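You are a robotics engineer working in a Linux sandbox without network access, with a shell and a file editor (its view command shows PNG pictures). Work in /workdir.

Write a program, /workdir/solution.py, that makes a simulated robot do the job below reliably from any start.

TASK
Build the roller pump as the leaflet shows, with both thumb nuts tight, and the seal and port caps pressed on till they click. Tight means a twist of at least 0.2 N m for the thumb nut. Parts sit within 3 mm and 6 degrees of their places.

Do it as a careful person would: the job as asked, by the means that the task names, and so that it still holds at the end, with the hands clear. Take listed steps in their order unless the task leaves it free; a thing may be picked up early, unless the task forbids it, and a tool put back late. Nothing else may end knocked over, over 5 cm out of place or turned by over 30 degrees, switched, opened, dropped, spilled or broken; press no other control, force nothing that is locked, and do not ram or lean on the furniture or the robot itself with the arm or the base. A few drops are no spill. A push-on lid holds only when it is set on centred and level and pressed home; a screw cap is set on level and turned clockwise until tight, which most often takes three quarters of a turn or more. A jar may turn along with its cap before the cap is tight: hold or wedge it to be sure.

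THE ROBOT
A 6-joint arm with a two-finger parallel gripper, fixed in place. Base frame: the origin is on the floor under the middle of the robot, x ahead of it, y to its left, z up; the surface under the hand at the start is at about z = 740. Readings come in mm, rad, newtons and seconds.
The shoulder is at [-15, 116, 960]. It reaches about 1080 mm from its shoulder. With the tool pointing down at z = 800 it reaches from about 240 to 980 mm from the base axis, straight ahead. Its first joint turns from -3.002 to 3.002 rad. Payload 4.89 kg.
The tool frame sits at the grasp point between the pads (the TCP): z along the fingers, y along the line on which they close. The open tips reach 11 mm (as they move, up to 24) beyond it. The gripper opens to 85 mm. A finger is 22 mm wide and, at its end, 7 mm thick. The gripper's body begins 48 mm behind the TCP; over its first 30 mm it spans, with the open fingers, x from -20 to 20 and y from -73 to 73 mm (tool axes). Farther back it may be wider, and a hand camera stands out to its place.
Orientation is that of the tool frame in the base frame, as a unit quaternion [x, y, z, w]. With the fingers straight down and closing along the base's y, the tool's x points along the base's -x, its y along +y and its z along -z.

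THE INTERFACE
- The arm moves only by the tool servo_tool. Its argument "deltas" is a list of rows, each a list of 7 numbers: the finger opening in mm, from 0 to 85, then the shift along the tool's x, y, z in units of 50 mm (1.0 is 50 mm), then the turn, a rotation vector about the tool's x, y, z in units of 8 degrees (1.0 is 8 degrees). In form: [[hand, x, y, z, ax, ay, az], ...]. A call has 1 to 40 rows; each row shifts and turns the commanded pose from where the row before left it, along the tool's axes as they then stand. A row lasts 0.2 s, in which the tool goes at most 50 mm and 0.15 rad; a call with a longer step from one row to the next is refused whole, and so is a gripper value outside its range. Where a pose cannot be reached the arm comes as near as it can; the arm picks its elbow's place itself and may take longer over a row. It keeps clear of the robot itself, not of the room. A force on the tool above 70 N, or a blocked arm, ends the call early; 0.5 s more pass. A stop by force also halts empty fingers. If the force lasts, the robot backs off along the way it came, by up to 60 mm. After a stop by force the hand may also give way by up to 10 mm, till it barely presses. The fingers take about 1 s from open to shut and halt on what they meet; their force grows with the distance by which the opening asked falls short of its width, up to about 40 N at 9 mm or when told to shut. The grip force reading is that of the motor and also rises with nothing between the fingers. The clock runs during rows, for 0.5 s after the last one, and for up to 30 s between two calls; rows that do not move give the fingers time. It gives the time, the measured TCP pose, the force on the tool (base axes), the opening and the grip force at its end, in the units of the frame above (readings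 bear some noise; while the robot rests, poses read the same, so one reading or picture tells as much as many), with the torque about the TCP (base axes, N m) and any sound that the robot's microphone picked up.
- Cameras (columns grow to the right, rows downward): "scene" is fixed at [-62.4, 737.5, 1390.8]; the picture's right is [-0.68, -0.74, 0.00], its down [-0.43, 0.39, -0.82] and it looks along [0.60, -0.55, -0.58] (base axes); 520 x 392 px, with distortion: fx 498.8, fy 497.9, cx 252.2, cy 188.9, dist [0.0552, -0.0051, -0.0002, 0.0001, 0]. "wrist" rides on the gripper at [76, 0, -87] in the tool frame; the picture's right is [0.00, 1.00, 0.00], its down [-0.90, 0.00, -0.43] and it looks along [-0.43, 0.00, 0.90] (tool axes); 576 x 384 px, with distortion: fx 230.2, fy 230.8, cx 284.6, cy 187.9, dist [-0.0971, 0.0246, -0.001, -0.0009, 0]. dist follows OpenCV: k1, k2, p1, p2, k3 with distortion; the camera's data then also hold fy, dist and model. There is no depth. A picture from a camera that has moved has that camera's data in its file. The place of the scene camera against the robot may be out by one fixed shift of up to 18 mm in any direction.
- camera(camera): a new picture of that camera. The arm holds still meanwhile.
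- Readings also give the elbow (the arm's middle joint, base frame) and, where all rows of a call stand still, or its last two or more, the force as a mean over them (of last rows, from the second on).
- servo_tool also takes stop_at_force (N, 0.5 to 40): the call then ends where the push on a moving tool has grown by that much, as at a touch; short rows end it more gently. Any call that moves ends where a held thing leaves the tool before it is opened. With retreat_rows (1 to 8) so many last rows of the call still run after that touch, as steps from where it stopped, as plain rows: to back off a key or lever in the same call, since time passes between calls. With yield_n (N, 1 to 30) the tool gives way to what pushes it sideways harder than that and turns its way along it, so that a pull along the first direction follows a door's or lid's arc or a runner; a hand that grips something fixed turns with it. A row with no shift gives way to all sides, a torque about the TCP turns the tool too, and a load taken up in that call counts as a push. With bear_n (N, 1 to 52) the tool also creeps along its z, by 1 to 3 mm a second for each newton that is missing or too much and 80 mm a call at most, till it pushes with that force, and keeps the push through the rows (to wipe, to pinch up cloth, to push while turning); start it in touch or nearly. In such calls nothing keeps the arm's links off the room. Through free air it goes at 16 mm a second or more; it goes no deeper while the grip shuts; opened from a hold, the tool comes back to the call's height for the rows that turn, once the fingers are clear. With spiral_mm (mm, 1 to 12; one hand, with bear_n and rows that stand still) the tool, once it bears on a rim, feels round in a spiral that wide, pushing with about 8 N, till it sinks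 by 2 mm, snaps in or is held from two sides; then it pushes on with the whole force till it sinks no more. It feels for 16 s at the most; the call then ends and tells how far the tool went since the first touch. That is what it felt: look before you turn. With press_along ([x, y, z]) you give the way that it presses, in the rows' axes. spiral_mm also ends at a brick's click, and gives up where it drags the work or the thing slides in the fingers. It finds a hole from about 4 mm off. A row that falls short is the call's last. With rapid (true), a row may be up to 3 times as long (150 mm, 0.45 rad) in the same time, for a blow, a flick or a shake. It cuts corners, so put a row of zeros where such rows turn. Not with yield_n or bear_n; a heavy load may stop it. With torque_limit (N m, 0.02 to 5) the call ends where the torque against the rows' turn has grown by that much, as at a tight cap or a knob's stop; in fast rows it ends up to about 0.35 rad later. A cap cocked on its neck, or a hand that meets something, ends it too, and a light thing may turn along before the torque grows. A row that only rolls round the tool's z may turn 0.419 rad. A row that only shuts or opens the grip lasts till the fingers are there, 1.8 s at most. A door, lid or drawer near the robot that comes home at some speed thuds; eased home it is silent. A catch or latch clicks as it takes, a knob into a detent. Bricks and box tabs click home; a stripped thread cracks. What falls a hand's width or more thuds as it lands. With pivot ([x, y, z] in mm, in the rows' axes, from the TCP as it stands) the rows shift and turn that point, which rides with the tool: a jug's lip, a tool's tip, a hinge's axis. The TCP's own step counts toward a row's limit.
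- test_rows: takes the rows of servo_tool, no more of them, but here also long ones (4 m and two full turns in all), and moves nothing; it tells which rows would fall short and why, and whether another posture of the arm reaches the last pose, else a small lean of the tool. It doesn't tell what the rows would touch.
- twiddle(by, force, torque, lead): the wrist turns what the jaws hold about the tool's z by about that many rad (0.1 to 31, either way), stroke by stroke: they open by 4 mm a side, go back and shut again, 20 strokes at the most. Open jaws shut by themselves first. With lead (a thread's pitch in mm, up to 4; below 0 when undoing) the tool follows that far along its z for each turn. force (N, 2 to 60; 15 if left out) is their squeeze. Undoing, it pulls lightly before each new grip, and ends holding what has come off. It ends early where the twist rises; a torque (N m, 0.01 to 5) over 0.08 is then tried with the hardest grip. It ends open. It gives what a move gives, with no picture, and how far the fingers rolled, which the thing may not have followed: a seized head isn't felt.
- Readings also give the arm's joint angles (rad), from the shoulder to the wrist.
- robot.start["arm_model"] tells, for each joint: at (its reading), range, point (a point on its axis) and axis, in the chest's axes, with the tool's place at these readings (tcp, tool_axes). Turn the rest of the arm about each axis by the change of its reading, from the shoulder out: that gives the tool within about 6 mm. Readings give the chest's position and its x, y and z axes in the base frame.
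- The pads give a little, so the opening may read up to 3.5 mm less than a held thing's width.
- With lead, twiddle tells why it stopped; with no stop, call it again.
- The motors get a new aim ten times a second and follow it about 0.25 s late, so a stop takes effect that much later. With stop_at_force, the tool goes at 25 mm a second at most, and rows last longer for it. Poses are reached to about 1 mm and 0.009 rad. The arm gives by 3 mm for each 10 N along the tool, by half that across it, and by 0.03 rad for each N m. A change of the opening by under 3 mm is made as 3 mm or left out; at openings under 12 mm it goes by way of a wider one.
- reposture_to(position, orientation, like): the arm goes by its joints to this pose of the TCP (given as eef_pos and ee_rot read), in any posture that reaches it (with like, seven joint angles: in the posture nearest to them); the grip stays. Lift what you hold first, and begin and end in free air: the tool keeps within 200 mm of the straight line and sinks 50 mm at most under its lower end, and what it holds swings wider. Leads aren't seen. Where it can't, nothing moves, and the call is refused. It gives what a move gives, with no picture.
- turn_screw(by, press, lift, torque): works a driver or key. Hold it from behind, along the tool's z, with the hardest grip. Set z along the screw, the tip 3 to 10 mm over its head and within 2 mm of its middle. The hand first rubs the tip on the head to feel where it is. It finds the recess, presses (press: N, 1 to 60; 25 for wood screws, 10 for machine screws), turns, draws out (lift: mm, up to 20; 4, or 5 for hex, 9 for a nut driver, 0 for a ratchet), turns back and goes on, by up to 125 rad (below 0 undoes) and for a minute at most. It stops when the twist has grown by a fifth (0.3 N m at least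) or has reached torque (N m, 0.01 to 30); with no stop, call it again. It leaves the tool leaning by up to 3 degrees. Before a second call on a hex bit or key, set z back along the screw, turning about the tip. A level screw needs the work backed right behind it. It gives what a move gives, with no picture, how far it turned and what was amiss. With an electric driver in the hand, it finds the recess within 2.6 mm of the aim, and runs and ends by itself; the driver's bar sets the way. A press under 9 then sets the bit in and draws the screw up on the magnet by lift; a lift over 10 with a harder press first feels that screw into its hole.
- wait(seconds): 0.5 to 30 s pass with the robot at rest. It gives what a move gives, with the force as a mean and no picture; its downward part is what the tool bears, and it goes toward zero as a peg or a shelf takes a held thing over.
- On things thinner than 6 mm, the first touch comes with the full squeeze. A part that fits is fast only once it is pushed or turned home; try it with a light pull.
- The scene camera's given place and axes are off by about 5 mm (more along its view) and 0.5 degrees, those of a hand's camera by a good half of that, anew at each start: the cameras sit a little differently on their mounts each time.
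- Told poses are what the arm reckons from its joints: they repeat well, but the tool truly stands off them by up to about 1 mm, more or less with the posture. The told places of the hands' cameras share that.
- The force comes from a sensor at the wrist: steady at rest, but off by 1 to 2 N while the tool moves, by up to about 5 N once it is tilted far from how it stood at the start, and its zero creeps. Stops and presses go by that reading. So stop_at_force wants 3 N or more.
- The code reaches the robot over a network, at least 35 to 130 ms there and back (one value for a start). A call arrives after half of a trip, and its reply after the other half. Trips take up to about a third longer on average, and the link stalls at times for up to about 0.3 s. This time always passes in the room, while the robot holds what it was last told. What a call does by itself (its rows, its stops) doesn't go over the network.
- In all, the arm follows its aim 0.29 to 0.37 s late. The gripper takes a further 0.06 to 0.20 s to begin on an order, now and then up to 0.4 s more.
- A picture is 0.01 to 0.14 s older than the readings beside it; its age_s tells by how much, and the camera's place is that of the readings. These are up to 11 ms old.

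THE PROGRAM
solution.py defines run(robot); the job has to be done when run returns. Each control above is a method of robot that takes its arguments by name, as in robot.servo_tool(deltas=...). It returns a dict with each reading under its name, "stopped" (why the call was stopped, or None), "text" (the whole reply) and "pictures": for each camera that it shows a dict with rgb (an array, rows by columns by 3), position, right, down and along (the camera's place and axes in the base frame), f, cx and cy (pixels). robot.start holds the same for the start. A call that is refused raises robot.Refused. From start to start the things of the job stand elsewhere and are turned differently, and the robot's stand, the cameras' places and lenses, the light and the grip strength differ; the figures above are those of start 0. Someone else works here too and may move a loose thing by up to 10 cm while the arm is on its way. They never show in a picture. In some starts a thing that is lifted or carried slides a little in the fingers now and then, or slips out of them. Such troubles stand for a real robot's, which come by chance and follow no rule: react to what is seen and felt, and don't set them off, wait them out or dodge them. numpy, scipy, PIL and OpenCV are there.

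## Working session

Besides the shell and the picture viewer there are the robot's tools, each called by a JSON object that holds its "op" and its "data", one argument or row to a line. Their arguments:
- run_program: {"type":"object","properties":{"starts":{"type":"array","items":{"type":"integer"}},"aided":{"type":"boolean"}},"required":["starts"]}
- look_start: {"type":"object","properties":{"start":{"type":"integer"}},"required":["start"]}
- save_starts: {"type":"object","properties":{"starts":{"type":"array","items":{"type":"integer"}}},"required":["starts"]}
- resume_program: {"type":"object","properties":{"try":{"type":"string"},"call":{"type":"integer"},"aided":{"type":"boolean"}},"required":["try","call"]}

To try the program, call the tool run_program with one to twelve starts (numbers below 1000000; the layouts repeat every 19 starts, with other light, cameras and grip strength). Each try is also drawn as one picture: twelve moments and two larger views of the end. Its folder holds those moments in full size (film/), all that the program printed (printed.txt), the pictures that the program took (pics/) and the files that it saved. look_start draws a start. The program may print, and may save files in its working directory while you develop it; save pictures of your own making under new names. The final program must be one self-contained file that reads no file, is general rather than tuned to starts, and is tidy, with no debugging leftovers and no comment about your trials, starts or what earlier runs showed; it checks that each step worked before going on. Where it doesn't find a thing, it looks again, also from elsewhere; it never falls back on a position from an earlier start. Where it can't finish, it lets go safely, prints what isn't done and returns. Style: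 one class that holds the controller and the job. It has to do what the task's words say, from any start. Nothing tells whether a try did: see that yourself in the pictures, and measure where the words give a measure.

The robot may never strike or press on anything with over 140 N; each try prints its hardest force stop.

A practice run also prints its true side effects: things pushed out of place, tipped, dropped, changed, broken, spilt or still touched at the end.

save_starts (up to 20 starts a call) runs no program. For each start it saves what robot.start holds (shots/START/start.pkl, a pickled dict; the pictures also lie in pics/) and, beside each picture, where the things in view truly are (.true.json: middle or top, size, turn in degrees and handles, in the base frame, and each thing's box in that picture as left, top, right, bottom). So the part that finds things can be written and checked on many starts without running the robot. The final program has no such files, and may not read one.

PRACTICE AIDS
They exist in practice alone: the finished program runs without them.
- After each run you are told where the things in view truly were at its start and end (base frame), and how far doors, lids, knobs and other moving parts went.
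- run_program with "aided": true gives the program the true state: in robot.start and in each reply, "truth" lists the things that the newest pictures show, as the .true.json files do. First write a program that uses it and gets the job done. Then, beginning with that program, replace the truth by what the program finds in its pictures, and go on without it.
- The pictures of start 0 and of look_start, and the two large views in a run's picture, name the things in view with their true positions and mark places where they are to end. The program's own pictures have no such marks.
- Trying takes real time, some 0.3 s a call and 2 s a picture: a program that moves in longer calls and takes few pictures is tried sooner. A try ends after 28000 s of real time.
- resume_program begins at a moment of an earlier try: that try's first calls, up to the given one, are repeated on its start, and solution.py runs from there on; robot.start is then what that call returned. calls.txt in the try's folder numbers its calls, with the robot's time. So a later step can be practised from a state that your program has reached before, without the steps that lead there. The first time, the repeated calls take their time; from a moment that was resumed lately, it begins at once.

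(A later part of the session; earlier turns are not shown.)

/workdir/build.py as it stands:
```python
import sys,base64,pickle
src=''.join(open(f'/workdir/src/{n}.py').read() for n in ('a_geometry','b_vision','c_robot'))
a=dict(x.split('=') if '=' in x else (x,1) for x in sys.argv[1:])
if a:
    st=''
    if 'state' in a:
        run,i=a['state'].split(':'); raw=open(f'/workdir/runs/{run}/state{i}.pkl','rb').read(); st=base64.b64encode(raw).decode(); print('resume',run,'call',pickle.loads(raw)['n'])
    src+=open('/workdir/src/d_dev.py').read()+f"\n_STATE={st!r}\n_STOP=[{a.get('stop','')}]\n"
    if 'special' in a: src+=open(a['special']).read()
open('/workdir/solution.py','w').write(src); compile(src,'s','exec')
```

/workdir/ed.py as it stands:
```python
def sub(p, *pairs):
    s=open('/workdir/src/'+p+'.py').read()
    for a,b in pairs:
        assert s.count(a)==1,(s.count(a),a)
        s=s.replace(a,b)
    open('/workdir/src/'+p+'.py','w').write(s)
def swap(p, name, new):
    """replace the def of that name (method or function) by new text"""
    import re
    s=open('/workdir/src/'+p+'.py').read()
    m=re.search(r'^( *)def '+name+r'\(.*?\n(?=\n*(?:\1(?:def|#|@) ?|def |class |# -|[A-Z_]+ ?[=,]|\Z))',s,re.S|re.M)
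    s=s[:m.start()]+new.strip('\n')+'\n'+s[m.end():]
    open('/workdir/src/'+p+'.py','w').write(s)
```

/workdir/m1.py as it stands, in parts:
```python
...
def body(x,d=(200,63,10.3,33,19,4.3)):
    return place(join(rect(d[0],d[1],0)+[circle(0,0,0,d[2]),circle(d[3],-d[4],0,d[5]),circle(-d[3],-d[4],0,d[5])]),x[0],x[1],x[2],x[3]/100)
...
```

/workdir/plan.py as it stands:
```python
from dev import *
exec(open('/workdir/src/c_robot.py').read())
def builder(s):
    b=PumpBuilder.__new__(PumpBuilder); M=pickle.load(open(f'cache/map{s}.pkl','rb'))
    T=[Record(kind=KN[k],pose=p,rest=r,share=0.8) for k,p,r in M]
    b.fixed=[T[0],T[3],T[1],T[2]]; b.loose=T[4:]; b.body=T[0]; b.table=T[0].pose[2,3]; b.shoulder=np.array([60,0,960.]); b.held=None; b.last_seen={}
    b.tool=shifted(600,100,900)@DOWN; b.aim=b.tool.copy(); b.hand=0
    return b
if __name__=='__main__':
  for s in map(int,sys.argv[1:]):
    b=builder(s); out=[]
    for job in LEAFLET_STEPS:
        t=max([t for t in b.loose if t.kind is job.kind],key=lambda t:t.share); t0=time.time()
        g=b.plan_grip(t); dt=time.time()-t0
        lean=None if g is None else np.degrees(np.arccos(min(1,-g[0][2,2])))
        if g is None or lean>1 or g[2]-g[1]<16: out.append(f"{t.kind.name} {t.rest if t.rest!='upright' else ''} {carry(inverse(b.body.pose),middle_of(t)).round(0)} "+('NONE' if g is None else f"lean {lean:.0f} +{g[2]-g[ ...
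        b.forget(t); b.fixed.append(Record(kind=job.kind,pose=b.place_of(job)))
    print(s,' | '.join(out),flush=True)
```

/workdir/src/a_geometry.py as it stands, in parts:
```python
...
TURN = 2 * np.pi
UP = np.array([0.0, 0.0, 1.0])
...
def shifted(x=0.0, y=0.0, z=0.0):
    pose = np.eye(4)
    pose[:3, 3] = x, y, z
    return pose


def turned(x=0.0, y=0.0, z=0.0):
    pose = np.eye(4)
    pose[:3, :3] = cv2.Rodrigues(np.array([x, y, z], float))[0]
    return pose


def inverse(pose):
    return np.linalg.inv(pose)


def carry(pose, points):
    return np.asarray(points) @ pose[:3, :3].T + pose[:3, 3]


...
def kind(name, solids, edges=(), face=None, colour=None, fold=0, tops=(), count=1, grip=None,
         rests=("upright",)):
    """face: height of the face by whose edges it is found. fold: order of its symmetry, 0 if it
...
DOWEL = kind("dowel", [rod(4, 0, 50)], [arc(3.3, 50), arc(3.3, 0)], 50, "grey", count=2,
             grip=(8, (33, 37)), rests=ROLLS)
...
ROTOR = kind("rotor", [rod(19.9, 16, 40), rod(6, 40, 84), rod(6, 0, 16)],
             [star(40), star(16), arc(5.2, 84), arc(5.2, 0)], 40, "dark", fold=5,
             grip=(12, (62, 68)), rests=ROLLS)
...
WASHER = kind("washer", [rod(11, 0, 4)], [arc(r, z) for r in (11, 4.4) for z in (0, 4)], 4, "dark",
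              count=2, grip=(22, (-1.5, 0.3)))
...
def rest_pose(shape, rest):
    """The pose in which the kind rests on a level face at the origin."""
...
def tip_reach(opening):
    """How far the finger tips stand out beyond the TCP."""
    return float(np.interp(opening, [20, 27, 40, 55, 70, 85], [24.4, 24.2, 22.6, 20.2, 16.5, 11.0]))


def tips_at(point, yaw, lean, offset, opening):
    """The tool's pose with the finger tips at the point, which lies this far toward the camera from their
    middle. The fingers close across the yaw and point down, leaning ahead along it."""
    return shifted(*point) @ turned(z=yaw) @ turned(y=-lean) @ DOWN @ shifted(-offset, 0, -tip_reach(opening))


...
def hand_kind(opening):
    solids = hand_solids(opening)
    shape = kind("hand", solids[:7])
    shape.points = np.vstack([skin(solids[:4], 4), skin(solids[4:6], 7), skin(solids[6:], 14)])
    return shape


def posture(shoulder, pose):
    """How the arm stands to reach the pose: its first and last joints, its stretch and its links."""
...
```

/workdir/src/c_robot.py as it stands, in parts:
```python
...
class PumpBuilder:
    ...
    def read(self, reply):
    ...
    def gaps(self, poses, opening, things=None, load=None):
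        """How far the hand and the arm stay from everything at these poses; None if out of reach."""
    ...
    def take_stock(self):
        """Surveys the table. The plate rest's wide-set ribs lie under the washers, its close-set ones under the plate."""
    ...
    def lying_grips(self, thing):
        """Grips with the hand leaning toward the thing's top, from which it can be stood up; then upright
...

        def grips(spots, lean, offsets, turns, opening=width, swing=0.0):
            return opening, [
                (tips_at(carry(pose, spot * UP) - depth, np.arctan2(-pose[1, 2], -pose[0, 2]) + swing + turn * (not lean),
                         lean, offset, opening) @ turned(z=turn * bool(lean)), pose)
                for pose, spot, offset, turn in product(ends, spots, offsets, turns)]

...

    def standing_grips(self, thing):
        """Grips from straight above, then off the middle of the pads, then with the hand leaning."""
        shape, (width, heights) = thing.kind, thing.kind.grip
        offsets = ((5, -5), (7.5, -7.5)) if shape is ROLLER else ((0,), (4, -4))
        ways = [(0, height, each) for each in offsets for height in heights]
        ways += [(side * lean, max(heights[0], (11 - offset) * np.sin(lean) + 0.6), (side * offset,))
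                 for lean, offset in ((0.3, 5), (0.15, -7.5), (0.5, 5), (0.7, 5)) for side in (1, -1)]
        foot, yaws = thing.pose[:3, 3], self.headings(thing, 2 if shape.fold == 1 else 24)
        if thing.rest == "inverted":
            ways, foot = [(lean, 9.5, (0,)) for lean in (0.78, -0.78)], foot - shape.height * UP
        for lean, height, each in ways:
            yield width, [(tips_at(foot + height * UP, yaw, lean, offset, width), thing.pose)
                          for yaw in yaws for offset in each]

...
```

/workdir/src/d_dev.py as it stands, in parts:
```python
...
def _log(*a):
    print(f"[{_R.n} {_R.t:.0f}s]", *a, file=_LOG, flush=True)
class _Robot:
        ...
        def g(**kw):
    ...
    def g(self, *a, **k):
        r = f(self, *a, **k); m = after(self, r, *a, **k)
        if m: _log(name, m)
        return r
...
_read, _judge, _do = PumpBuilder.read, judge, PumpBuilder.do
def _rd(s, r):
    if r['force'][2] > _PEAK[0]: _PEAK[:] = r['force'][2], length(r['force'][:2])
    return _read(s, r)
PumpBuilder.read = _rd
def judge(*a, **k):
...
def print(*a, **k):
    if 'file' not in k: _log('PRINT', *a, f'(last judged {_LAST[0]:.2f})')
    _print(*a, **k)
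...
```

```bash
cd /workdir && python3 - <<'E'
from ed import *
s=open('src/c_robot.py').read()
a=s.index('        def grips(spots'); b=s.index('    def standing_grips')
s=s[:a]+'''        def grips(spots, lean, offset, rolls=(0, np.pi), across=width, swings=(0,)):
            return across, [(tips_at(carry(pose, spot * UP) - depth, np.arctan2(*-pose[1::-1, 2]) + swing, lean, offset,
                                     across) @ turned(z=roll), pose)
                            for pose, spot, swing, roll in product(ends, spots, swings, rolls)]

        for lean, roll in ((0.87, 0), (0.78, 0), (0.7, np.pi)):
            yield grips([along], lean, 11, [roll])
        if shape is ROTOR:
            yield grips([54, 3], 0, 0)
            return
        for spots in ([middle], [middle / 2, 1.5 * middle], [-2, 2 * middle + 2]):
            yield grips(spots, 0, 0)
        for lean, offset in ((0, 0), (0, 5), (0, 9), (0.35, 9)):
            yield grips([middle], lean, offset, across=shape.height, swings=(TURN / 4, -TURN / 4))

'''+s[b:]
open('src/c_robot.py','w').write(s)
E
python3 t13.py; python3 - <<'E'
import re
s=open('/workdir/plan.py').read()
s=s.replace("    b.tool=shifted(600,100,900)","    b.survey_round=lambda *a:None; b.take_stock()\n    b.tool=shifted(600,100,900)").replace("if g is None or lean>1 or","if g is None or lean>1 or t.kind is WASHER and abs((inverse(t.pose)@g[0])[2,3]-22.8)>.2 or")
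open('/workdir/plan.py','w').write(s)
E
(python3 plan.py 0 1 2 3 4 5 6 7 8 9 > /tmp/a.txt &  python3 plan.py 10 11 12 13 14 15 16 17 18 > /tmp/b.txt; wait); cat /tmp/a.txt /tmp/b.txt; python3 build.py dev
```

```text
[[ -0.   -0.    1.  -21.9]
 [ -0.    1.    0.    0. ]
 [ -1.   -0.   -0.   12.5]
 [  0.    0.    0.    1. ]] (8, 24) 0.21984243392944336
plate dowel None 0.6
ledge dowel (array([-18.5,  -9. ,  25. ]), 'lean 0', (np.float64(50.0), np.float64(66.0))) 0.6
plate roller (array([-19.8,   9. ,  12. ]), 'lean 0', (np.float64(24.0), np.float64(34.0))) 0.4
ledge roller (array([-19.8,   9. ,  12. ]), 'lean 0', (np.float64(24.0), np.float64(40.0))) 0.3
plate seal (array([-13.4,   5. ,   6.5]), 'lean 0', (np.float64(13.0), np.float64(29.0))) 0.3
plate bushing (array([-15.9,   5. ,   7. ]), 'lean 0', (np.float64(14.0), np.float64(30.0))) 0.3
plate port cap (array([-15.9,   5. ,   9. ]), 'lean 0', (np.float64(18.0), np.float64(34.0))) 0.1
plate rotor (array([-13.4,  -0. ,   3. ]), 'lean 0', (12, 28)) 0.1
0 roller  [-41.  40.  20.] lean 9 +16 3s
1 
2 
3 bushing  [-381.   57.    7.] lean 17 +16 0s | roller  [-62.  38.  20.] lean 9 +16 3s
4 
5 
6 
7 rotor  [-284.  157.   28.] lean 17 +16 0s
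8 
9 
10 
11 
12 dowel  [-340.    2.   34.] lean 17 +16 0s | rotor  [-415.  -51.   28.] lean 17 +16 0s | roller  [-11.  64.  12.] lean 0 +10 0s
13 roller  [-394.   43.   12.] lean 17 +16 0s | cover  [223. 218.   6.] NONE 0s | port cap  [369. 161.   9.] lean 29 +16 0s
14 roller  [-320.   82.   12.] lean 17 +16 0s
15 roller  [-52. -38.  20.] lean 9 +16 3s
16 
17 
18 roller  [-428.  -50.   12.] lean 17 +16 0s | roller lying [-126.  -72.    6.] lean 45 +16 0s
```

```bash
cd /workdir && cat >> t13.py <<'E'
d=Record(kind=DOWEL,rest='lying',share=.7,pose=b.body.pose@shifted(20,-52,0)@rest_pose(DOWEL,'lying')); b.loose=[d]
for w,ch in list(b.lying_grips(d))[-2:]:
    for tool,_ in ch[:4]:
        p=shifted(z=2)@tool@shifted(z=tip_reach(w)-tip_reach(w+7)); g=b.gaps([p],w+7)
        pts=hand_kind(round(w+7)).points
        print(None if g is None else (g.min().round(1), carry(inverse(b.body.pose)@p,pts[g.argmin()]).round(0) if g.argmin()<len(pts) else 'arm'),posture(b.shoulder,p).roll)
E
python3 t13.py | tail -8
```

```text
None -3.064272783699541
(np.float64(-2.1), array([45., -1., 93.])) 0.07731986989025191
(np.float64(-3.5), array([ 56., -32.,   4.])) 0.07507366826789111
None -3.066518985321902
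None -3.0784359271948216
(np.float64(-1.0), array([-41., -30.,  37.])) 0.0631567263949714
(np.float64(-1.4), array([-16., -44.,   7.])) 0.08255605641813753
None -3.059036597171656
```

```bash
cd /workdir && python3 - <<'E'
from ed import *
sub('d_dev',('''    return _read(s, r)
''','''    if s.held and r['opening'] < s.held.width - 4: _log('LOST', s.held.thing.kind.name, 'at', r['eef_pos'], 'from', s.tool[:3, 3].round(0), 'body', s.body.pose[:2, 3].round(0))
    return _read(s, r)
'''))
E
python3 build.py dev
```

```text
(no output)
```

{"op": "run_program", "data": {
  "starts": [2,22,23,24,27,28,29,30,33,34,35,37],
  "aided": true
}}

```text
start 2: the program ran to its end; ended at 1530 s after 614 calls; force stops 0; side effects: none; picture: runs/023_start2/film.png
truly, at the start (base frame, mm): bronze bushing middle [633.0, 609.0, 747.0], turned 28.0 degrees; pump dowel middle [611.0, 546.0, 773.0], turned -94.0 degrees; pump dowel middle [598.0, 371.0, 773.0], turned -94.0 degrees; pump rotor middle [811.0, 269.0, 782.0], turned 145.0 degrees; pump roller middle [675.0, 622.0, 752.0], turned -91.0 degrees; pump roller middle [777.0, 134.0, 746.0], turned 80.0 degrees; pump roller middle [642.0, 193.0, 752.0], turned -101.0 degrees; pump roller middle [501.0, 151.0, 752.0], turned 57.0 degrees; pump roller middle [571.0, 319.0, 752.0], turned -156.0 degrees; brass wear plate middle [552.0, -10.0, 756.0], turned -93.0 degrees; cam ring middle [691.0, 0.0, 752.0], turned 162.0 degrees; pump cover middle [778.0, -245.0, 748.0], turned -9.0 degrees; thick washer middle [548.0, -102.0, 756.0], turned -93.0 degrees; thick washer middle [545.0, -152.0, 756.0], turned -93.0 degrees; thumb nut middle [642.0, 254.0, 747.0], turned -134.0 degrees; port cap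 middle [830.0, -58.0, 749.0], turned -27.0 degrees
truly, at the end (base frame, mm): pump dowel middle [691.0, 167.0, 789.0], turned -164.0 degrees; pump dowel middle [691.0, 233.0, 789.0], turned -74.0 degrees; pump rotor middle [711.0, 200.0, 808.0], turned 130.0 degrees; brass wear plate middle [710.0, 200.0, 780.0], turned -89.0 degrees; cam ring middle [710.0, 200.0, 794.0], turned -90.0 degrees; pump cover middle [710.0, 200.0, 814.0], turned -90.0 degrees; thick washer middle [711.0, 156.0, 820.0], turned -60.0 degrees; thumb nut middle [710.0, 244.0, 829.0], turned -133.0 degrees; port cap middle [710.0, 284.0, 795.0], turned 63.0 degrees; thumb nut middle [710.0, 156.0, 829.0], turned 163.0 degrees; port cap middle [710.0, 116.0, 795.0], turned 49.0 degrees; shaft seal middle [710.0, 200.0, 825.0], turned 151.0 degrees; parts board middle [606.0, 458.0, 750.0], turned -94.0 degrees; leaflet middle [980.0, 181.0, 873.0], turned -90.0 degrees; plate rest middle [551.0, -60.0, 747.0], turned -94.0 degrees
the port cap isn't where it was; trying again
The pump is built.

start 22: the program ran to its end; ended at 1739 s after 716 calls; force stops 0; side effects: none; picture: runs/023_start22/film.png
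truly, at the start (base frame, mm): bronze bushing middle [817.0, 581.0, 747.0], turned 119.0 degrees; pump dowel middle [691.0, 541.0, 773.0], turned -91.0 degrees; pump dowel middle [688.0, 365.0, 773.0], turned -91.0 degrees; pump rotor middle [557.0, 609.0, 782.0], turned -4.0 degrees; pump roller middle [581.0, 437.0, 752.0], turned -130.0 degrees; pump roller middle [851.0, 441.0, 752.0], turned -46.0 degrees; pump roller middle [544.0, 326.0, 752.0], turned 111.0 degrees; pump roller middle [795.0, 350.0, 746.0], turned 102.0 degrees; brass wear plate middle [623.0, -20.0, 756.0], turned -84.0 degrees; cam ring middle [752.0, -82.0, 752.0], turned 114.0 degrees; pump cover middle [607.0, -291.0, 748.0], turned -130.0 degrees; thick washer middle [633.0, -112.0, 756.0], turned -84.0 degrees; thick washer middle [638.0, -161.0, 756.0], turned -84.0 degrees; thumb nut middle [662.0, 226.0, 747.0], turned -142.0 degrees; port cap middle [882.0, -145.0, 749.0], turned 38.0 degrees; thumb nut middle [602.0, 198.0, 747.0], turned -166.0 degrees
truly, at the end (base frame, mm): pump dowel middle [741.0, 167.0, 789.0], turned -151.0 degrees; pump dowel middle [741.0, 233.0, 789.0], turned -81.0 degrees; pump rotor middle [760.0, 200.0, 808.0], turned -18.0 degrees; brass wear plate middle [760.0, 200.0, 780.0], turned -90.0 degrees; cam ring middle [760.0, 200.0, 794.0], turned -90.0 degrees; pump cover middle [760.0, 200.0, 814.0], turned -90.0 degrees; thick washer middle [760.0, 156.0, 820.0], turned -65.0 degrees; thumb nut middle [760.0, 244.0, 829.0], turned -157.0 degrees; port cap middle [760.0, 116.0, 795.0], turned 128.0 degrees; thumb nut middle [760.0, 156.0, 829.0], turned 180.0 degrees; port cap middle [760.0, 284.0, 795.0], turned -120.0 degrees; shaft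 seal middle [760.0, 200.0, 825.0], turned 48.0 degrees; parts board middle [692.0, 453.0, 750.0], turned -91.0 degrees; leaflet middle [1029.0, 265.0, 873.0], turned -79.0 degrees; plate rest middle [629.0, -69.0, 747.0], turned -84.0 degrees
the roller isn't where it was; trying again
The pump is built.

start 23: the program ran to its end; ended at 1344 s after 546 calls; force stops 0; side effects: none; picture: runs/023_start23/film.png
truly, at the start (base frame, mm): bronze bushing middle [487.0, 559.0, 747.0], turned -176.0 degrees; pump dowel middle [629.0, 515.0, 773.0], turned -96.0 degrees; pump dowel middle [610.0, 340.0, 773.0], turned -96.0 degrees; pump rotor middle [779.0, 209.0, 782.0], turned -96.0 degrees; pump roller middle [505.0, 317.0, 752.0], turned -85.0 degrees; pump roller middle [742.0, 370.0, 752.0], turned 123.0 degrees; pump roller middle [615.0, 242.0, 760.0], turned -72.0 degrees; pump roller middle [482.0, 503.0, 752.0], turned 125.0 degrees; pump roller middle [605.0, 166.0, 752.0], turned -109.0 degrees; brass wear plate middle [527.0, -59.0, 756.0], turned -96.0 degrees; cam ring middle [497.0, 225.0, 752.0], turned 25.0 degrees; pump cover middle [506.0, 92.0, 748.0], turned -148.0 degrees; thick washer middle [518.0, -151.0, 756.0], turned -96.0 degrees; thick washer middle [513.0, -201.0, 756.0], turned -96.0 degrees; thumb nut middle [566.0, -278.0, 747.0], turned -178.0 degrees; port cap middle [716.0, -190.0, 749.0], turned -34.0 degrees
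truly, at the end (base frame, mm): pump dowel middle [641.0, 117.0, 789.0], turned -166.0 degrees; pump dowel middle [641.0, 183.0, 789.0], turned -76.0 degrees; pump rotor middle [660.0, 150.0, 808.0], turned -88.0 degrees; brass wear plate middle [661.0, 150.0, 780.0], turned -90.0 degrees; cam ring middle [660.0, 150.0, 794.0], turned -90.0 degrees; pump cover middle [660.0, 150.0, 814.0], turned -90.0 degrees; thick washer middle [660.0, 106.0, 820.0], turned -75.0 degrees; thumb nut middle [660.0, 106.0, 829.0], turned -147.0 degrees; port cap middle [660.0, 234.0, 795.0], turned 66.0 degrees; thumb nut middle [660.0, 194.0, 829.0], turned 42.0 degrees; port cap middle [660.0, 66.0, 795.0], turned -22.0 degrees; shaft seal middle [660.0, 150.0, 825.0], turned -170.0 degrees; parts board middle [621.0, 428.0, 750.0], turned -96.0 degrees; leaflet middle [950.0, 203.0, 873.0], turned -85.0 degrees; plate rest middle [522.0, -110.0, 747.0], turned -96.0 degrees
The pump is built.

start 24: the program ran to its end; ended at 2809 s after 1739 calls; force stops 0; side effects: pump bench notepad was pushed out of place; picture: runs/023_start24/film.png
truly, at the start (base frame, mm): bronze bushing middle [483.0, 423.0, 747.0], turned -139.0 degrees; pump dowel middle [669.0, 582.0, 773.0], turned -95.0 degrees; pump dowel middle [653.0, 407.0, 773.0], turned -95.0 degrees; pump rotor middle [506.0, 496.0, 782.0], turned 83.0 degrees; pump roller middle [652.0, 237.0, 752.0], turned 56.0 degrees; pump roller middle [728.0, 314.0, 760.0], turned 142.0 degrees; pump roller middle [834.0, 276.0, 752.0], turned 154.0 degrees; pump roller middle [625.0, 177.0, 752.0], turned -77.0 degrees; pump roller middle [789.0, 165.0, 752.0], turned 173.0 degrees; brass wear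 plate middle [531.0, -18.0, 756.0], turned -94.0 degrees; cam ring middle [642.0, 8.0, 752.0], turned 101.0 degrees; pump cover middle [784.0, -92.0, 748.0], turned -49.0 degrees; thick washer middle [525.0, -110.0, 756.0], turned -94.0 degrees; thick washer middle [521.0, -160.0, 756.0], turned -94.0 degrees; thumb nut middle [592.0, 122.0, 747.0], turned -92.0 degrees; port cap middle [577.0, 239.0, 749.0], turned 69.0 degrees
truly, at the end (base frame, mm): pump dowel middle [692.0, 233.0, 789.0], turned -95.0 degrees; pump dowel middle [692.0, 167.0, 790.0], turned -146.0 degrees; pump rotor middle [506.0, 496.0, 782.0], turned 83.0 degrees; pump roller middle [652.0, 237.0, 752.0], turned 56.0 degrees; pump roller middle [728.0, 314.0, 760.0], turned 142.0 degrees; pump roller middle [834.0, 276.0, 752.0], turned 154.0 degrees; pump roller middle [625.0, 177.0, 752.0], turned -77.0 degrees; pump roller middle [789.0, 165.0, 752.0], turned 173.0 degrees; brass wear plate middle [710.0, 200.0, 804.0], turned -90.0 degrees; cam ring middle [642.0, 8.0, 752.0], turned 101.0 degrees; pump cover middle [780.0, -91.0, 748.0], turned -50.0 degrees; thick washer middle [525.0, -110.0, 756.0], turned -94.0 degrees; thick washer middle [521.0, -160.0, 756.0], turned -94.0 degrees; thumb nut middle [592.0, 122.0, 747.0], turned -92.0 degrees; port cap middle [577.0, 239.0, 749.0], turned 69.0 degrees; thumb nut middle [810.0, 129.0, 747.0], turned -86.0 degrees
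the wear plate slipped out of the fingers; trying again
the fingers missed the wear plate; trying again
the fingers missed the wear plate; trying again
the fingers missed the wear plate; trying again
the fingers missed the wear plate; trying again
the fingers missed the wear plate; trying again
the fingers missed the wear plate; trying again
the fingers missed the wear plate; trying again
Stopped: too many attempts failed. Not put in: wear plate, cam ring, rotor, roller, roller, roller, roller, roller, cover, washer, washer, thumb nut, thumb nut, seal, port cap, port cap.

start 27: the program ran to its end; ended at 650 s after 384 calls; force stops 0; side effects: none; picture: runs/023_start27/film.png
truly, at the start (base frame, mm): bronze bushing middle [623.0, 249.0, 747.0], turned 30.0 degrees; pump dowel middle [650.0, 513.0, 773.0], turned -90.0 degrees; pump dowel middle [650.0, 337.0, 773.0], turned -90.0 degrees; pump rotor middle [793.0, 395.0, 782.0], turned 88.0 degrees; pump roller middle [660.0, 292.0, 752.0], turned 100.0 degrees; pump roller middle [638.0, 157.0, 752.0], turned -111.0 degrees; pump roller middle [625.0, 560.0, 752.0], turned -150.0 degrees; pump roller middle [772.0, 250.0, 752.0], turned 15.0 degrees; pump roller middle [561.0, 582.0, 752.0], turned -167.0 degrees; brass wear plate middle [538.0, -100.0, 756.0], turned -97.0 degrees; cam ring middle [641.0, -87.0, 752.0], turned -104.0 degrees; pump cover middle [660.0, -285.0, 748.0], turned 127.0 degrees; thick washer middle [526.0, -191.0, 756.0], turned -97.0 degrees; thick washer middle [520.0, -241.0, 756.0], turned -97.0 degrees; thumb nut middle [567.0, 168.0, 747.0], turned 106.0 degrees; port cap middle [585.0, 120.0, 749.0], turned 17.0 degrees
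truly, at the end (base frame, mm): bronze bushing middle [710.0, 150.0, 771.0], turned 91.0 degrees; pump dowel middle [691.0, 183.0, 789.0], turned -91.0 degrees; pump dowel middle [692.0, 117.0, 789.0], turned -141.0 degrees; pump rotor middle [793.0, 395.0, 782.0], turned 88.0 degrees; pump roller middle [660.0, 292.0, 752.0], turned 100.0 degrees; pump roller middle [630.0, 172.0, 746.0], turned -153.0 degrees; pump roller middle [625.0, 560.0, 752.0], turned -150.0 degrees; pump roller middle [772.0, 250.0, 752.0], turned 15.0 degrees; pump roller middle [561.0, 582.0, 752.0], turned -167.0 degrees; brass wear plate middle [598.0, 98.0, 753.0], turned -109.0 degrees; cam ring middle [641.0, -87.0, 752.0], turned -104.0 degrees; pump cover middle [660.0, -285.0, 748.0], turned 127.0 degrees; thick washer middle [526.0, -191.0, 756.0], turned -97.0 degrees; thick washer middle [520.0, -241.0, 756.0], turned -97.0 degrees; thumb nut middle [567.0, 168.0, 747.0], turned 106.0 degrees; port cap middle [579.0, 123.0, 749.0], turned 12.0 degrees
the wear plate slipped out of the fingers; trying again
Stopped: the wear plate is nowhere to be seen. Not put in: wear plate, cam ring, rotor, roller, roller, roller, roller, roller, cover, washer, washer, thumb nut, thumb nut, seal, port cap, port cap.

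start 28: the program ran to its end; ended at 1454 s after 590 calls; force stops 0; side effects: none; picture: runs/023_start28/film.png
truly, at the start (base frame, mm): bronze bushing middle [731.0, 403.0, 747.0], turned -29.0 degrees; pump dowel middle [591.0, 555.0, 773.0], turned -90.0 degrees; pump dowel middle [590.0, 379.0, 773.0], turned -90.0 degrees; pump rotor middle [804.0, 487.0, 782.0], turned -47.0 degrees; pump roller middle [491.0, 342.0, 752.0], turned -65.0 degrees; pump roller middle [555.0, 325.0, 752.0], turned -45.0 degrees; pump roller middle [749.0, 362.0, 752.0], turned 63.0 degrees; pump roller middle [610.0, 350.0, 752.0], turned 8.0 degrees; pump roller middle [480.0, 598.0, 752.0], turned -137.0 degrees; brass wear plate middle [500.0, -25.0, 756.0], turned -90.0 degrees; cam ring middle [555.0, 216.0, 752.0], turned -65.0 degrees; pump cover middle [535.0, -272.0, 748.0], turned -150.0 degrees; thick washer middle [500.0, -117.0, 756.0], turned -90.0 degrees; thick washer middle [500.0, -167.0, 756.0], turned -90.0 degrees; thumb nut middle [741.0, -110.0, 747.0], turned -180.0 degrees; port cap middle [661.0, 33.0, 749.0], turned 44.0 degrees
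truly, at the end (base frame, mm): pump dowel middle [641.0, 233.0, 789.0], turned -91.0 degrees; pump dowel middle [641.0, 167.0, 789.0], turned -150.0 degrees; pump rotor middle [660.0, 200.0, 808.0], turned -90.0 degrees; brass wear plate middle [660.0, 200.0, 780.0], turned -90.0 degrees; cam ring middle [660.0, 200.0, 794.0], turned -90.0 degrees; pump cover middle [660.0, 200.0, 814.0], turned -90.0 degrees; thick washer middle [660.0, 156.0, 820.0], turned -60.0 degrees; thumb nut middle [660.0, 156.0, 829.0], turned -159.0 degrees; port cap middle [660.0, 284.0, 795.0], turned 135.0 degrees; thumb nut middle [660.0, 244.0, 829.0], turned -180.0 degrees; port cap middle [660.0, 116.0, 795.0], turned -134.0 degrees; shaft seal middle [660.0, 200.0, 825.0], turned 36.0 degrees; parts board middle [592.0, 467.0, 750.0], turned -90.0 degrees; leaflet middle [897.0, 143.0, 873.0], turned -89.0 degrees
the fingers missed the port cap; trying again
The pump is built.

start 29: the program ran to its end; ended at 1675 s after 894 calls; force stops 0; side effects: none; picture: runs/023_start29/film.png
truly, at the start (base frame, mm): bronze bushing middle [425.0, 434.0, 747.0], turned 127.0 degrees; pump dowel middle [541.0, 532.0, 773.0], turned -77.0 degrees; pump dowel middle [580.0, 360.0, 773.0], turned -77.0 degrees; pump rotor middle [750.0, 356.0, 782.0], turned -37.0 degrees; pump roller middle [472.0, 549.0, 752.0], turned -99.0 degrees; pump roller middle [696.0, 603.0, 752.0], turned -84.0 degrees; pump roller middle [581.0, 264.0, 752.0], turned 39.0 degrees; pump roller middle [634.0, 607.0, 752.0], turned 91.0 degrees; pump roller middle [730.0, 446.0, 752.0], turned 161.0 degrees; brass wear plate middle [579.0, -37.0, 756.0], turned -95.0 degrees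; cam ring middle [473.0, 62.0, 752.0], turned -99.0 degrees; pump cover middle [743.0, -12.0, 748.0], turned -103.0 degrees; thick washer middle [571.0, -129.0, 756.0], turned -95.0 degrees; thick washer middle [567.0, -179.0, 756.0], turned -95.0 degrees; thumb nut middle [760.0, 245.0, 747.0], turned -19.0 degrees; port cap middle [767.0, -135.0, 749.0], turned 57.0 degrees
truly, at the end (base frame, mm): pump dowel middle [641.0, 167.0, 789.0], turned -148.0 degrees; pump dowel middle [641.0, 233.0, 789.0], turned -68.0 degrees; pump rotor middle [660.0, 200.0, 808.0], turned -18.0 degrees; pump roller middle [669.0, 212.0, 794.0], turned -151.0 degrees; pump roller middle [651.0, 335.0, 746.0], turned 112.0 degrees; pump roller middle [660.0, 185.0, 794.0], turned -48.0 degrees; pump roller middle [646.0, 195.0, 794.0], turned -99.0 degrees; pump roller middle [674.0, 195.0, 794.0], turned 108.0 degrees; brass wear plate middle [660.0, 200.0, 780.0], turned -90.0 degrees; cam ring middle [660.0, 200.0, 794.0], turned -90.0 degrees; pump cover middle [743.0, -12.0, 748.0], turned -103.0 degrees; thick washer middle [571.0, -129.0, 756.0], turned -95.0 degrees; thick washer middle [567.0, -179.0, 756.0], turned -95.0 degrees; thumb nut middle [760.0, 245.0, 747.0], turned -19.0 degrees; port cap middle [767.0, -135.0, 749.0], turned 57.0 degrees; thumb nut middle [662.0, 23.0, 747.0], turned 37.0 degrees
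the fingers missed the bushing; trying again
the bushing slipped out of the fingers; trying again
the roller slipped out of the fingers; trying again
no room to take the roller; trying again
no room to take the roller; trying again
no room to take the roller; trying again
the roller isn't where it was; trying again
no room to take the roller; trying again
the roller isn't where it was; trying again
no room to take the roller; trying again
the roller isn't where it was; trying again
Stopped: too many attempts failed. Not put in: roller, cover, washer, washer, thumb nut, thumb nut, seal, port cap, port cap.

start 30: the program ran to its end; ended at 1427 s after 598 calls; force stops 1, the hardest at 82 N; side effects: none; picture: runs/023_start30/film.png
truly, at the start (base frame, mm): bronze bushing middle [551.0, 332.0, 747.0], turned 92.0 degrees; pump dowel middle [650.0, 513.0, 773.0], turned -90.0 degrees; pump dowel middle [650.0, 337.0, 773.0], turned -90.0 degrees; pump rotor middle [811.0, 471.0, 782.0], turned 85.0 degrees; pump roller middle [535.0, 294.0, 752.0], turned 157.0 degrees; pump roller middle [539.0, 544.0, 752.0], turned -177.0 degrees; pump roller middle [788.0, 338.0, 752.0], turned -166.0 degrees; pump roller middle [758.0, 347.0, 752.0], turned 113.0 degrees; pump roller middle [470.0, 322.0, 752.0], turned -178.0 degrees; brass wear plate middle [533.0, -48.0, 756.0], turned -85.0 degrees; cam ring middle [745.0, -98.0, 752.0], turned -103.0 degrees; pump cover middle [818.0, 242.0, 748.0], turned -73.0 degrees; thick washer middle [541.0, -140.0, 756.0], turned -85.0 degrees; thick washer middle [546.0, -189.0, 756.0], turned -85.0 degrees; thumb nut middle [614.0, 14.0, 747.0], turned 83.0 degrees; port cap middle [597.0,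 -275.0, 749.0], turned 148.0 degrees
truly, at the end (base frame, mm): pump dowel middle [691.0, 183.0, 789.0], turned -90.0 degrees; pump dowel middle [691.0, 117.0, 789.0], turned -151.0 degrees; pump rotor middle [710.0, 149.0, 808.0], turned 55.0 degrees; brass wear plate middle [710.0, 150.0, 780.0], turned -90.0 degrees; cam ring middle [710.0, 150.0, 794.0], turned -90.0 degrees; pump cover middle [710.0, 150.0, 814.0], turned -90.0 degrees; thick washer middle [710.0, 106.0, 820.0], turned -60.0 degrees; thumb nut middle [710.0, 194.0, 829.0], turned 100.0 degrees; port cap middle [710.0, 234.0, 795.0], turned -102.0 degrees; thumb nut middle [710.0, 106.0, 829.0], turned -63.0 degrees; port cap middle [710.0, 66.0, 795.0], turned 155.0 degrees; shaft seal middle [710.0, 150.0, 825.0], turned 82.0 degrees; parts board middle [652.0, 425.0, 750.0], turned -90.0 degrees; leaflet middle [986.0, 155.0, 873.0], turned -91.0 degrees; plate rest middle [537.0, -98.0, 747.0], turned -85.0 degrees
the cam ring isn't where it was; trying again
the arm didn't get there: stopped in row 7: the force on the tool passed its limit at 82 N (the readings are from after the stop); the commanded pose is now the measured one; trying again
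The pump is built.

start 33: the program ran to its end; ended at 1534 s after 598 calls; force stops 0; side effects: none; picture: runs/023_start33/film.png
truly, at the start (base frame, mm): bronze bushing middle [610.0, 549.0, 747.0], turned 58.0 degrees; pump dowel middle [724.0, 580.0, 773.0], turned -89.0 degrees; pump dowel middle [727.0, 404.0, 773.0], turned -89.0 degrees; pump rotor middle [587.0, 303.0, 782.0], turned 171.0 degrees; pump roller middle [524.0, 309.0, 752.0], turned -114.0 degrees; pump roller middle [552.0, 373.0, 752.0], turned 113.0 degrees; pump roller middle [843.0, 520.0, 752.0], turned -130.0 degrees; brass wear plate middle [591.0, -24.0, 756.0], turned -75.0 degrees; cam ring middle [884.0, -188.0, 752.0], turned -87.0 degrees; pump cover middle [599.0, 183.0, 748.0], turned 79.0 degrees; thick washer middle [615.0, -113.0, 756.0], turned -75.0 degrees; thick washer middle [628.0, -161.0, 756.0], turned -75.0 degrees; thumb nut middle [781.0, -55.0, 747.0], turned 17.0 degrees; port cap middle [707.0, -309.0, 749.0], turned 7.0 degrees; thumb nut middle [759.0, 8.0, 747.0], turned -93.0 degrees; port cap middle [663.0, 118.0, 749.0], turned -87.0 degrees
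truly, at the end (base frame, mm): pump dowel middle [741.0, 233.0, 789.0], turned -89.0 degrees; pump dowel middle [741.0, 167.0, 789.0], turned -129.0 degrees; pump rotor middle [760.0, 200.0, 808.0], turned 126.0 degrees; brass wear plate middle [760.0, 200.0, 780.0], turned -90.0 degrees; cam ring middle [760.0, 200.0, 794.0], turned -90.0 degrees; pump cover middle [760.0, 200.0, 814.0], turned -90.0 degrees; thick washer middle [760.0, 156.0, 820.0], turned -75.0 degrees; thumb nut middle [760.0, 156.0, 829.0], turned 32.0 degrees; port cap middle [760.0, 116.0, 795.0], turned -24.0 degrees; thumb nut middle [760.0, 244.0, 829.0], turned -80.0 degrees; port cap middle [760.0, 284.0, 795.0], turned -7.0 degrees; shaft seal middle [760.0, 200.0, 825.0], turned 116.0 degrees; leaflet middle [993.0, 197.0, 873.0], turned -77.0 degrees; parts board middle [727.0, 492.0, 750.0], turned -89.0 degrees
The pump is built.

start 34: the program ran to its end; ended at 1547 s after 621 calls; force stops 0; side effects: none; picture: runs/023_start34/film.png
truly, at the start (base frame, mm): bronze bushing middle [869.0, 124.0, 747.0], turned -88.0 degrees; pump dowel middle [737.0, 401.0, 773.0], turned -72.0 degrees; pump dowel middle [790.0, 233.0, 773.0], turned -72.0 degrees; pump rotor middle [575.0, 315.0, 782.0], turned -122.0 degrees; pump roller middle [722.0, 52.0, 760.0], turned -27.0 degrees; pump roller middle [858.0, 158.0, 752.0], turned -48.0 degrees; pump roller middle [616.0, 404.0, 752.0], turned 132.0 degrees; pump roller middle [832.0, 91.0, 746.0], turned -88.0 degrees; pump roller middle [876.0, 245.0, 752.0], turned -102.0 degrees; brass wear plate middle [587.0, -247.0, 756.0], turned -86.0 degrees; cam ring middle [738.0, -205.0, 752.0], turned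 87.0 degrees; pump cover middle [610.0, -64.0, 748.0], turned 51.0 degrees; thick washer middle [593.0, -339.0, 756.0], turned -86.0 degrees; thick washer middle [596.0, -389.0, 756.0], turned -86.0 degrees; thumb nut middle [867.0, -319.0, 747.0], turned 102.0 degrees; port cap middle [635.0, -472.0, 749.0], turned 165.0 degrees
truly, at the end (base frame, mm): pump dowel middle [741.0, -33.0, 789.0], turned -112.0 degrees; pump dowel middle [741.0, 33.0, 789.0], turned -42.0 degrees; pump rotor middle [761.0, 0.0, 808.0], turned -166.0 degrees; brass wear plate middle [760.0, 0.0, 780.0], turned -90.0 degrees; cam ring middle [760.0, 0.0, 794.0], turned -90.0 degrees; pump cover middle [760.0, 0.0, 814.0], turned -90.0 degrees; thick washer middle [760.0, -44.0, 820.0], turned -56.0 degrees; thumb nut middle [760.0, -44.0, 829.0], turned 117.0 degrees; port cap middle [760.0, 84.0, 795.0], turned 145.0 degrees; thumb nut middle [760.0, 44.0, 829.0], turned -58.0 degrees; port cap middle [760.0, -84.0, 795.0], turned 46.0 degrees; shaft seal middle [760.0, 0.0, 825.0], turned 32.0 degrees; parts board middle [765.0, 318.0, 750.0], turned -72.0 degrees; leaflet middle [1058.0, -12.0, 873.0], turned -85.0 degrees
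The pump is built.

start 35: the program ran to its end; ended at 1446 s after 599 calls; force stops 0; side effects: none; picture: runs/023_start35/film.png
truly, at the start (base frame, mm): bronze bushing middle [489.0, 248.0, 759.0], turned -118.0 degrees; pump dowel middle [650.0, 563.0, 773.0], turned -90.0 degrees; pump dowel middle [650.0, 387.0, 773.0], turned -90.0 degrees; pump rotor middle [522.0, 374.0, 782.0], turned 158.0 degrees; pump roller middle [761.0, 407.0, 752.0], turned -126.0 degrees; pump roller middle [623.0, 609.0, 752.0], turned -160.0 degrees; pump roller middle [823.0, 242.0, 752.0], turned 32.0 degrees; pump roller middle [514.0, 607.0, 752.0], turned 75.0 degrees; pump roller middle [494.0, 135.0, 752.0], turned -149.0 degrees; brass wear plate middle [678.0, -53.0, 756.0], turned -116.0 degrees; cam ring middle [617.0, 142.0, 752.0], turned -97.0 degrees; pump cover middle [514.0, 231.0, 748.0], turned -67.0 degrees; thick washer middle [638.0, -136.0, 756.0], turned -116.0 degrees; thick washer middle [616.0, -181.0, 756.0], turned -116.0 degrees; thumb nut middle [718.0, -281.0, 747.0], turned -168.0 degrees; port cap middle [501.0, 77.0, 749.0], turned -91.0 degrees
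truly, at the end (base frame, mm): pump dowel middle [691.0, 233.0, 789.0], turned -90.0 degrees; pump dowel middle [691.0, 167.0, 789.0], turned -129.0 degrees; pump rotor middle [710.0, 200.0, 808.0], turned 126.0 degrees; brass wear plate middle [710.0, 200.0, 780.0], turned -90.0 degrees; cam ring middle [710.0, 200.0, 794.0], turned -90.0 degrees; pump cover middle [710.0, 200.0, 814.0], turned -90.0 degrees; thick washer middle [710.0, 156.0, 820.0], turned -75.0 degrees; thumb nut middle [710.0, 244.0, 829.0], turned -134.0 degrees; port cap middle [710.0, 116.0, 795.0], turned -150.0 degrees; thumb nut middle [710.0, 156.0, 829.0], turned -82.0 degrees; port cap middle [710.0, 284.0, 795.0], turned -6.0 degrees; shaft seal middle [710.0, 200.0, 825.0], turned -41.0 degrees; parts board middle [652.0, 475.0, 750.0], turned -90.0 degrees; leaflet middle [1015.0, 185.0, 873.0], turned -108.0 degrees; plate rest middle [656.0, -98.0, 747.0], turned -116.0 degrees
the port cap isn't where it was; trying again
The pump is built.

start 37: the program ran to its end; ended at 848 s after 493 calls; force stops 0; side effects: none; picture: runs/023_start37/film.png
truly, at the start (base frame, mm): bronze bushing middle [726.0, 293.0, 747.0], turned -130.0 degrees; pump dowel middle [754.0, 567.0, 773.0], turned -90.0 degrees; pump dowel middle [754.0, 391.0, 773.0], turned -90.0 degrees; pump rotor middle [694.0, 198.0, 782.0], turned 56.0 degrees; pump roller middle [739.0, 326.0, 746.0], turned 88.0 degrees; pump roller middle [760.0, 628.0, 752.0], turned -100.0 degrees; pump roller middle [914.0, 279.0, 752.0], turned 100.0 degrees; pump roller middle [702.0, 627.0, 752.0], turned -14.0 degrees; pump roller middle [602.0, 388.0, 752.0], turned -15.0 degrees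; brass wear plate middle [617.0, 43.0, 756.0], turned -83.0 degrees; cam ring middle [720.0, 14.0, 752.0], turned -91.0 degrees; pump cover middle [818.0, -231.0, 748.0], turned -105.0 degrees; thick washer middle [628.0, -49.0, 756.0], turned -83.0 degrees; thick washer middle [635.0, -98.0, 756.0], turned -83.0 degrees; thumb nut middle [917.0, 11.0, 747.0], turned 135.0 degrees; port cap middle [722.0, -130.0, 749.0], turned -69.0 degrees
truly, at the end (base frame, mm): pump rotor middle [810.0, 199.0, 808.0], turned 57.0 degrees; pump roller middle [739.0, 326.0, 746.0], turned 88.0 degrees; pump roller middle [760.0, 628.0, 752.0], turned -100.0 degrees; pump roller middle [914.0, 279.0, 752.0], turned 100.0 degrees; pump roller middle [702.0, 627.0, 752.0], turned -14.0 degrees; pump roller middle [602.0, 388.0, 752.0], turned -15.0 degrees; brass wear plate middle [811.0, 200.0, 780.0], turned -90.0 degrees; cam ring middle [810.0, 201.0, 794.0], turned -90.0 degrees; pump cover middle [818.0, -231.0, 748.0], turned -105.0 degrees; thick washer middle [629.0, -49.0, 756.0], turned -83.0 degrees; thick washer middle [635.0, -98.0, 756.0], turned -83.0 degrees; thumb nut middle [917.0, 11.0, 747.0], turned 135.0 degrees; port cap middle [722.0, -130.0, 749.0], turned -69.0 degrees; thumb nut middle [619.0, -217.0, 747.0], turned 178.0 degrees; port cap middle [635.0, 222.0, 749.0], turned -24.0 degrees; shaft seal middle [866.0, -81.0, 746.0], turned -17.0 degrees
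the rotor slipped out of the fingers; trying again
no room to take the rotor; trying again
Stopped: the rotor is nowhere to be seen. Not put in: rotor, roller, roller, roller, roller, roller, cover, washer, washer, thumb nut, thumb nut, seal, port cap, port cap.
```

```bash
cd /workdir; for s in 24 27 29 37; do echo "=== $s"; grep -B4 -A3 "LOST" runs/023_start$s/dev.log | grep -v "====" | sed 's/  */ /g' | cut -c1-220; done; echo == 30; grep -B6 -A8 "passed its limit at" runs/023_start30/dev.log | sed 's/  */ /g' | cut -c1-220; echo; grep -h "ADOPTED" runs/02[23]*/dev.log | sed 's/  */ /g' | cut -c1-160; grep -c ADOPTED runs/02[23]*/dev.log
```

```text
=== 24
[167 300s] plan_grip wear plate [531. -18. 755.] 0.91 lean 0 roll -1.83 span 356 w 55 +16 tool in thing [-0. 0. 19.7]
[174 314s] pick share 0.96 w 54.8 offset [-0.1 -0. 18.5]
[175 318s] reply servo_tool [] ['stopped in row 18: the held thing left the tool; the commanded pose is now the measured one'] w 36.4 F [-0.3, -0.3, 1.3]
[175 318s] LOST wear plate at [710.3, 199.8, 867.8] from [531. -18. 793.] body [710. 200.]
[175 318s] PRINT the wear plate slipped out of the fingers; trying again (last judged 0.96)
[188 338s] survey 6 spots, 15 loose: 
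[234 404s] look_closer wear plate [ 943. -253. 741.] 0.34
=== 27
[173 307s] plan_grip wear plate [ 537. -101. 756.] 0.88 lean 0 roll 1.21 span 373 w 55 +16 tool in thing [-0. 0. 19.7]
[182 326s] pick share 0.89 w 55.2 offset [ 0. 0. 19.5]
[183 330s] reply servo_tool [] ['stopped in row 16: the held thing left the tool; the commanded pose is now the measured one'] w 14.7 F [-0.1, 0.3, -0.4]
[183 330s] LOST wear plate at [690.3, 121.6, 868.4] from [ 537. -100. 793.] body [710. 149.]
[183 330s] PRINT the wear plate slipped out of the fingers; trying again (last judged 0.89)
[200 355s] look_closer wear plate [598. 99. 742.] 0.27
[204 369s] look_closer port cap [578. 122. 749.] 0.54
=== 29
[164 290s] survey 6 spots, 17 loose: 
[164 290s] plan_grip bushing [425. 498. 746.] 0.92 lean 0 roll -0.02 span 505 w 20 +16 tool in thing [ 0. 0. 30.4]
[171 304s] pick share 0.87 w 19.7 offset [-0.2 0. 30.1]
[172 306s] reply servo_tool [] ['stopped in row 6: the held thing left the tool; the commanded pose is now the measured one'] w 0.0 F [-0.3, 0.0, 0.4]
[172 306s] LOST bushing at [427.2, 495.2, 868.5] from [425. 498. 789.] body [660. 200.]
[172 306s] PRINT the bushing slipped out of the fingers; trying again (last judged 0.87)
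[185 322s] survey 6 spots, 17 loose: 
[185 322s] plan_grip bushing [421. 503. 746.] 0.94 lean 0 roll -0.01 span 507 w 20 +16 tool in thing [ 0. -0. 30.4]
--
[345 648s] plan_grip roller [696. 603. 751.] 0.76 lean 0 roll -0.14 span 763 w 12 +16 tool in thing [-3.7 -3.4 37.4]
[356 666s] pick share 0.87 w 11.5 offset [-5.1 -0. 37.9]
[357 672s] reply servo_tool [] ['heard: thud', 'stopped in row 26: the held thing left the tool; the commanded pose is now the measured one'] w 0.0 F [-0.3, 0.5, 0.4]
[357 672s] LOST roller at [677.0, 320.2, 891.1] from [692. 600. 796.] body [660. 200.]
[357 672s] PRINT the roller slipped out of the fingers; trying again (last judged 0.87)
[358 674s] plan_grip roller [472. 548. 751.] 0.64 lean 0 roll 1.83 span 578 w 12 +16 tool in thing [-2.3 4.4 37.4]
[367 689s] pick share 0.68 w 12.0 offset [-4.9 0. 37.4]
=== 37
[218 410s] pick share 0.73 w 11.5 offset [-0. 0. 86.2]
[220 414s] check_held d [-1.1 -0.1 -1.5] rot [-0. -0.2 -0. ] share 0.36 slid 2.5 truth d [-0.7 -0.6 18.9] tilt 0
[227 425s] reply servo_tool ['bear_n'] [[810.3, 199.8, 871.3]] w 11.5 F [-1.6, -0.4, 8.6]
[229 433s] reply servo_tool ['bear_n', 'spiral_mm'] ['the tool went since the first touch: [-1.0, 4.6, 2.4]', 'stopped in row 6: the held thing left the tool; the commanded pose is now the measured one', [809.1, 204.6, 8
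[229 433s] LOST rotor at [809.1, 204.6, 873.6] from [810. 200. 871.] body [810. 200.]
[229 433s] PRINT the rotor slipped out of the fingers; trying again (last judged 0.73)
[246 461s] look_closer rotor lying [670. 365. 758.] 0.11
[250 471s] look_closer rotor [987. 84. 767.] 0.20
== 30
[524 1295s] insert foot 79.4 (release 79) off [0.3 0.2] F [-0.8, 1.2, 0.6]
[529 1306s] feel_top 92.5 for 92.4
[534 1312s] reply servo_tool [] ['heard: snap'] w 16.0 F [-6.5, 1.0, 28.5]
[535 1314s] push click True at 91.3 for 89.6 peak 28 side 7
[536 1315s] ==== step 17 port cap
[536 1315s] plan_grip port cap [ 671. -236. 749.] 0.96 lean 0 roll 0.12 span 544 w 20 +16 tool in thing [ 0. -0. 32.4]
[538 1319s] reply servo_tool [] ['stops so far: 1, the hardest at 82 N', 'stopped in row 7: the force on the tool passed its limit at 82 N (the readings are from after the stop); the commanded pose is now the measured on
[538 1319s] PRINT the arm didn't get there: stopped in row 7: the force on the tool passed its limit at 82 N (the readings are from after the stop); the commanded pose is now the measured one; trying again (last judged 0
[539 1320s] reply servo_tool [] ['stops so far: 1, the hardest at 82 N'] w 36.0 F [-0.1, 1.4, -0.6]
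[540 1322s] reply servo_tool [] ['stops so far: 1, the hardest at 82 N'] w 36.0 F [-0.5, 1.1, -0.5]
[540 1322s] plan_grip port cap [ 671. -236. 749.] 0.96 lean 0 roll 0.12 span 544 w 20 +16 tool in thing [ 0. -0. 32.4]
[541 1326s] reply servo_tool [] ['stops so far: 1, the hardest at 82 N'] w 36.0 F [-0.4, 1.1, 0.1]
[543 1327s] reply servo_tool [] ['stops so far: 1, the hardest at 82 N'] w 36.0 F [-0.7, 1.0, 0.0]
[544 1328s] reply servo_tool [] ['stops so far: 1, the hardest at 82 N'] w 36.0 F [-0.3, 0.8, -0.1]
[545 1330s] reply servo_tool [] ['stops so far: 1, the hardest at 82 N'] w 36.0 F [-0.5, 1.0, 0.0]
[546 1331s] reply servo_tool [] ['stops so far: 1, the hardest at 82 N'] w 36.0 F [-0.4, 1.2, -0.3]

[662 1575s] check_held d [-1.7 0.2 1.8] rot [-0. 3.2 -0. ] share 0.87 slid 2.7 ADOPTED
[223 390s] check_held d [-0.9 0. -1.1] rot [ 0.5 -0.6 -0.2] share 0.86 slid 2.8 ADOPTED truth d [-0.9 0.1 -0.4] tilt 0
runs/022_start0/dev.log:1
runs/022_start12/dev.log:0
runs/022_start13/dev.log:0
runs/022_start2/dev.log:0
runs/022_start6/dev.log:0
runs/022_start7/dev.log:1
runs/023_start2/dev.log:0
runs/023_start22/dev.log:0
runs/023_start23/dev.log:0
runs/023_start24/dev.log:0
runs/023_start27/dev.log:0
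runs/023_start28/dev.log:0
runs/023_start29/dev.log:0
runs/023_start30/dev.log:0
runs/023_start33/dev.log:0
runs/023_start34/dev.log:0
runs/023_start35/dev.log:0
runs/023_start37/dev.log:0
```

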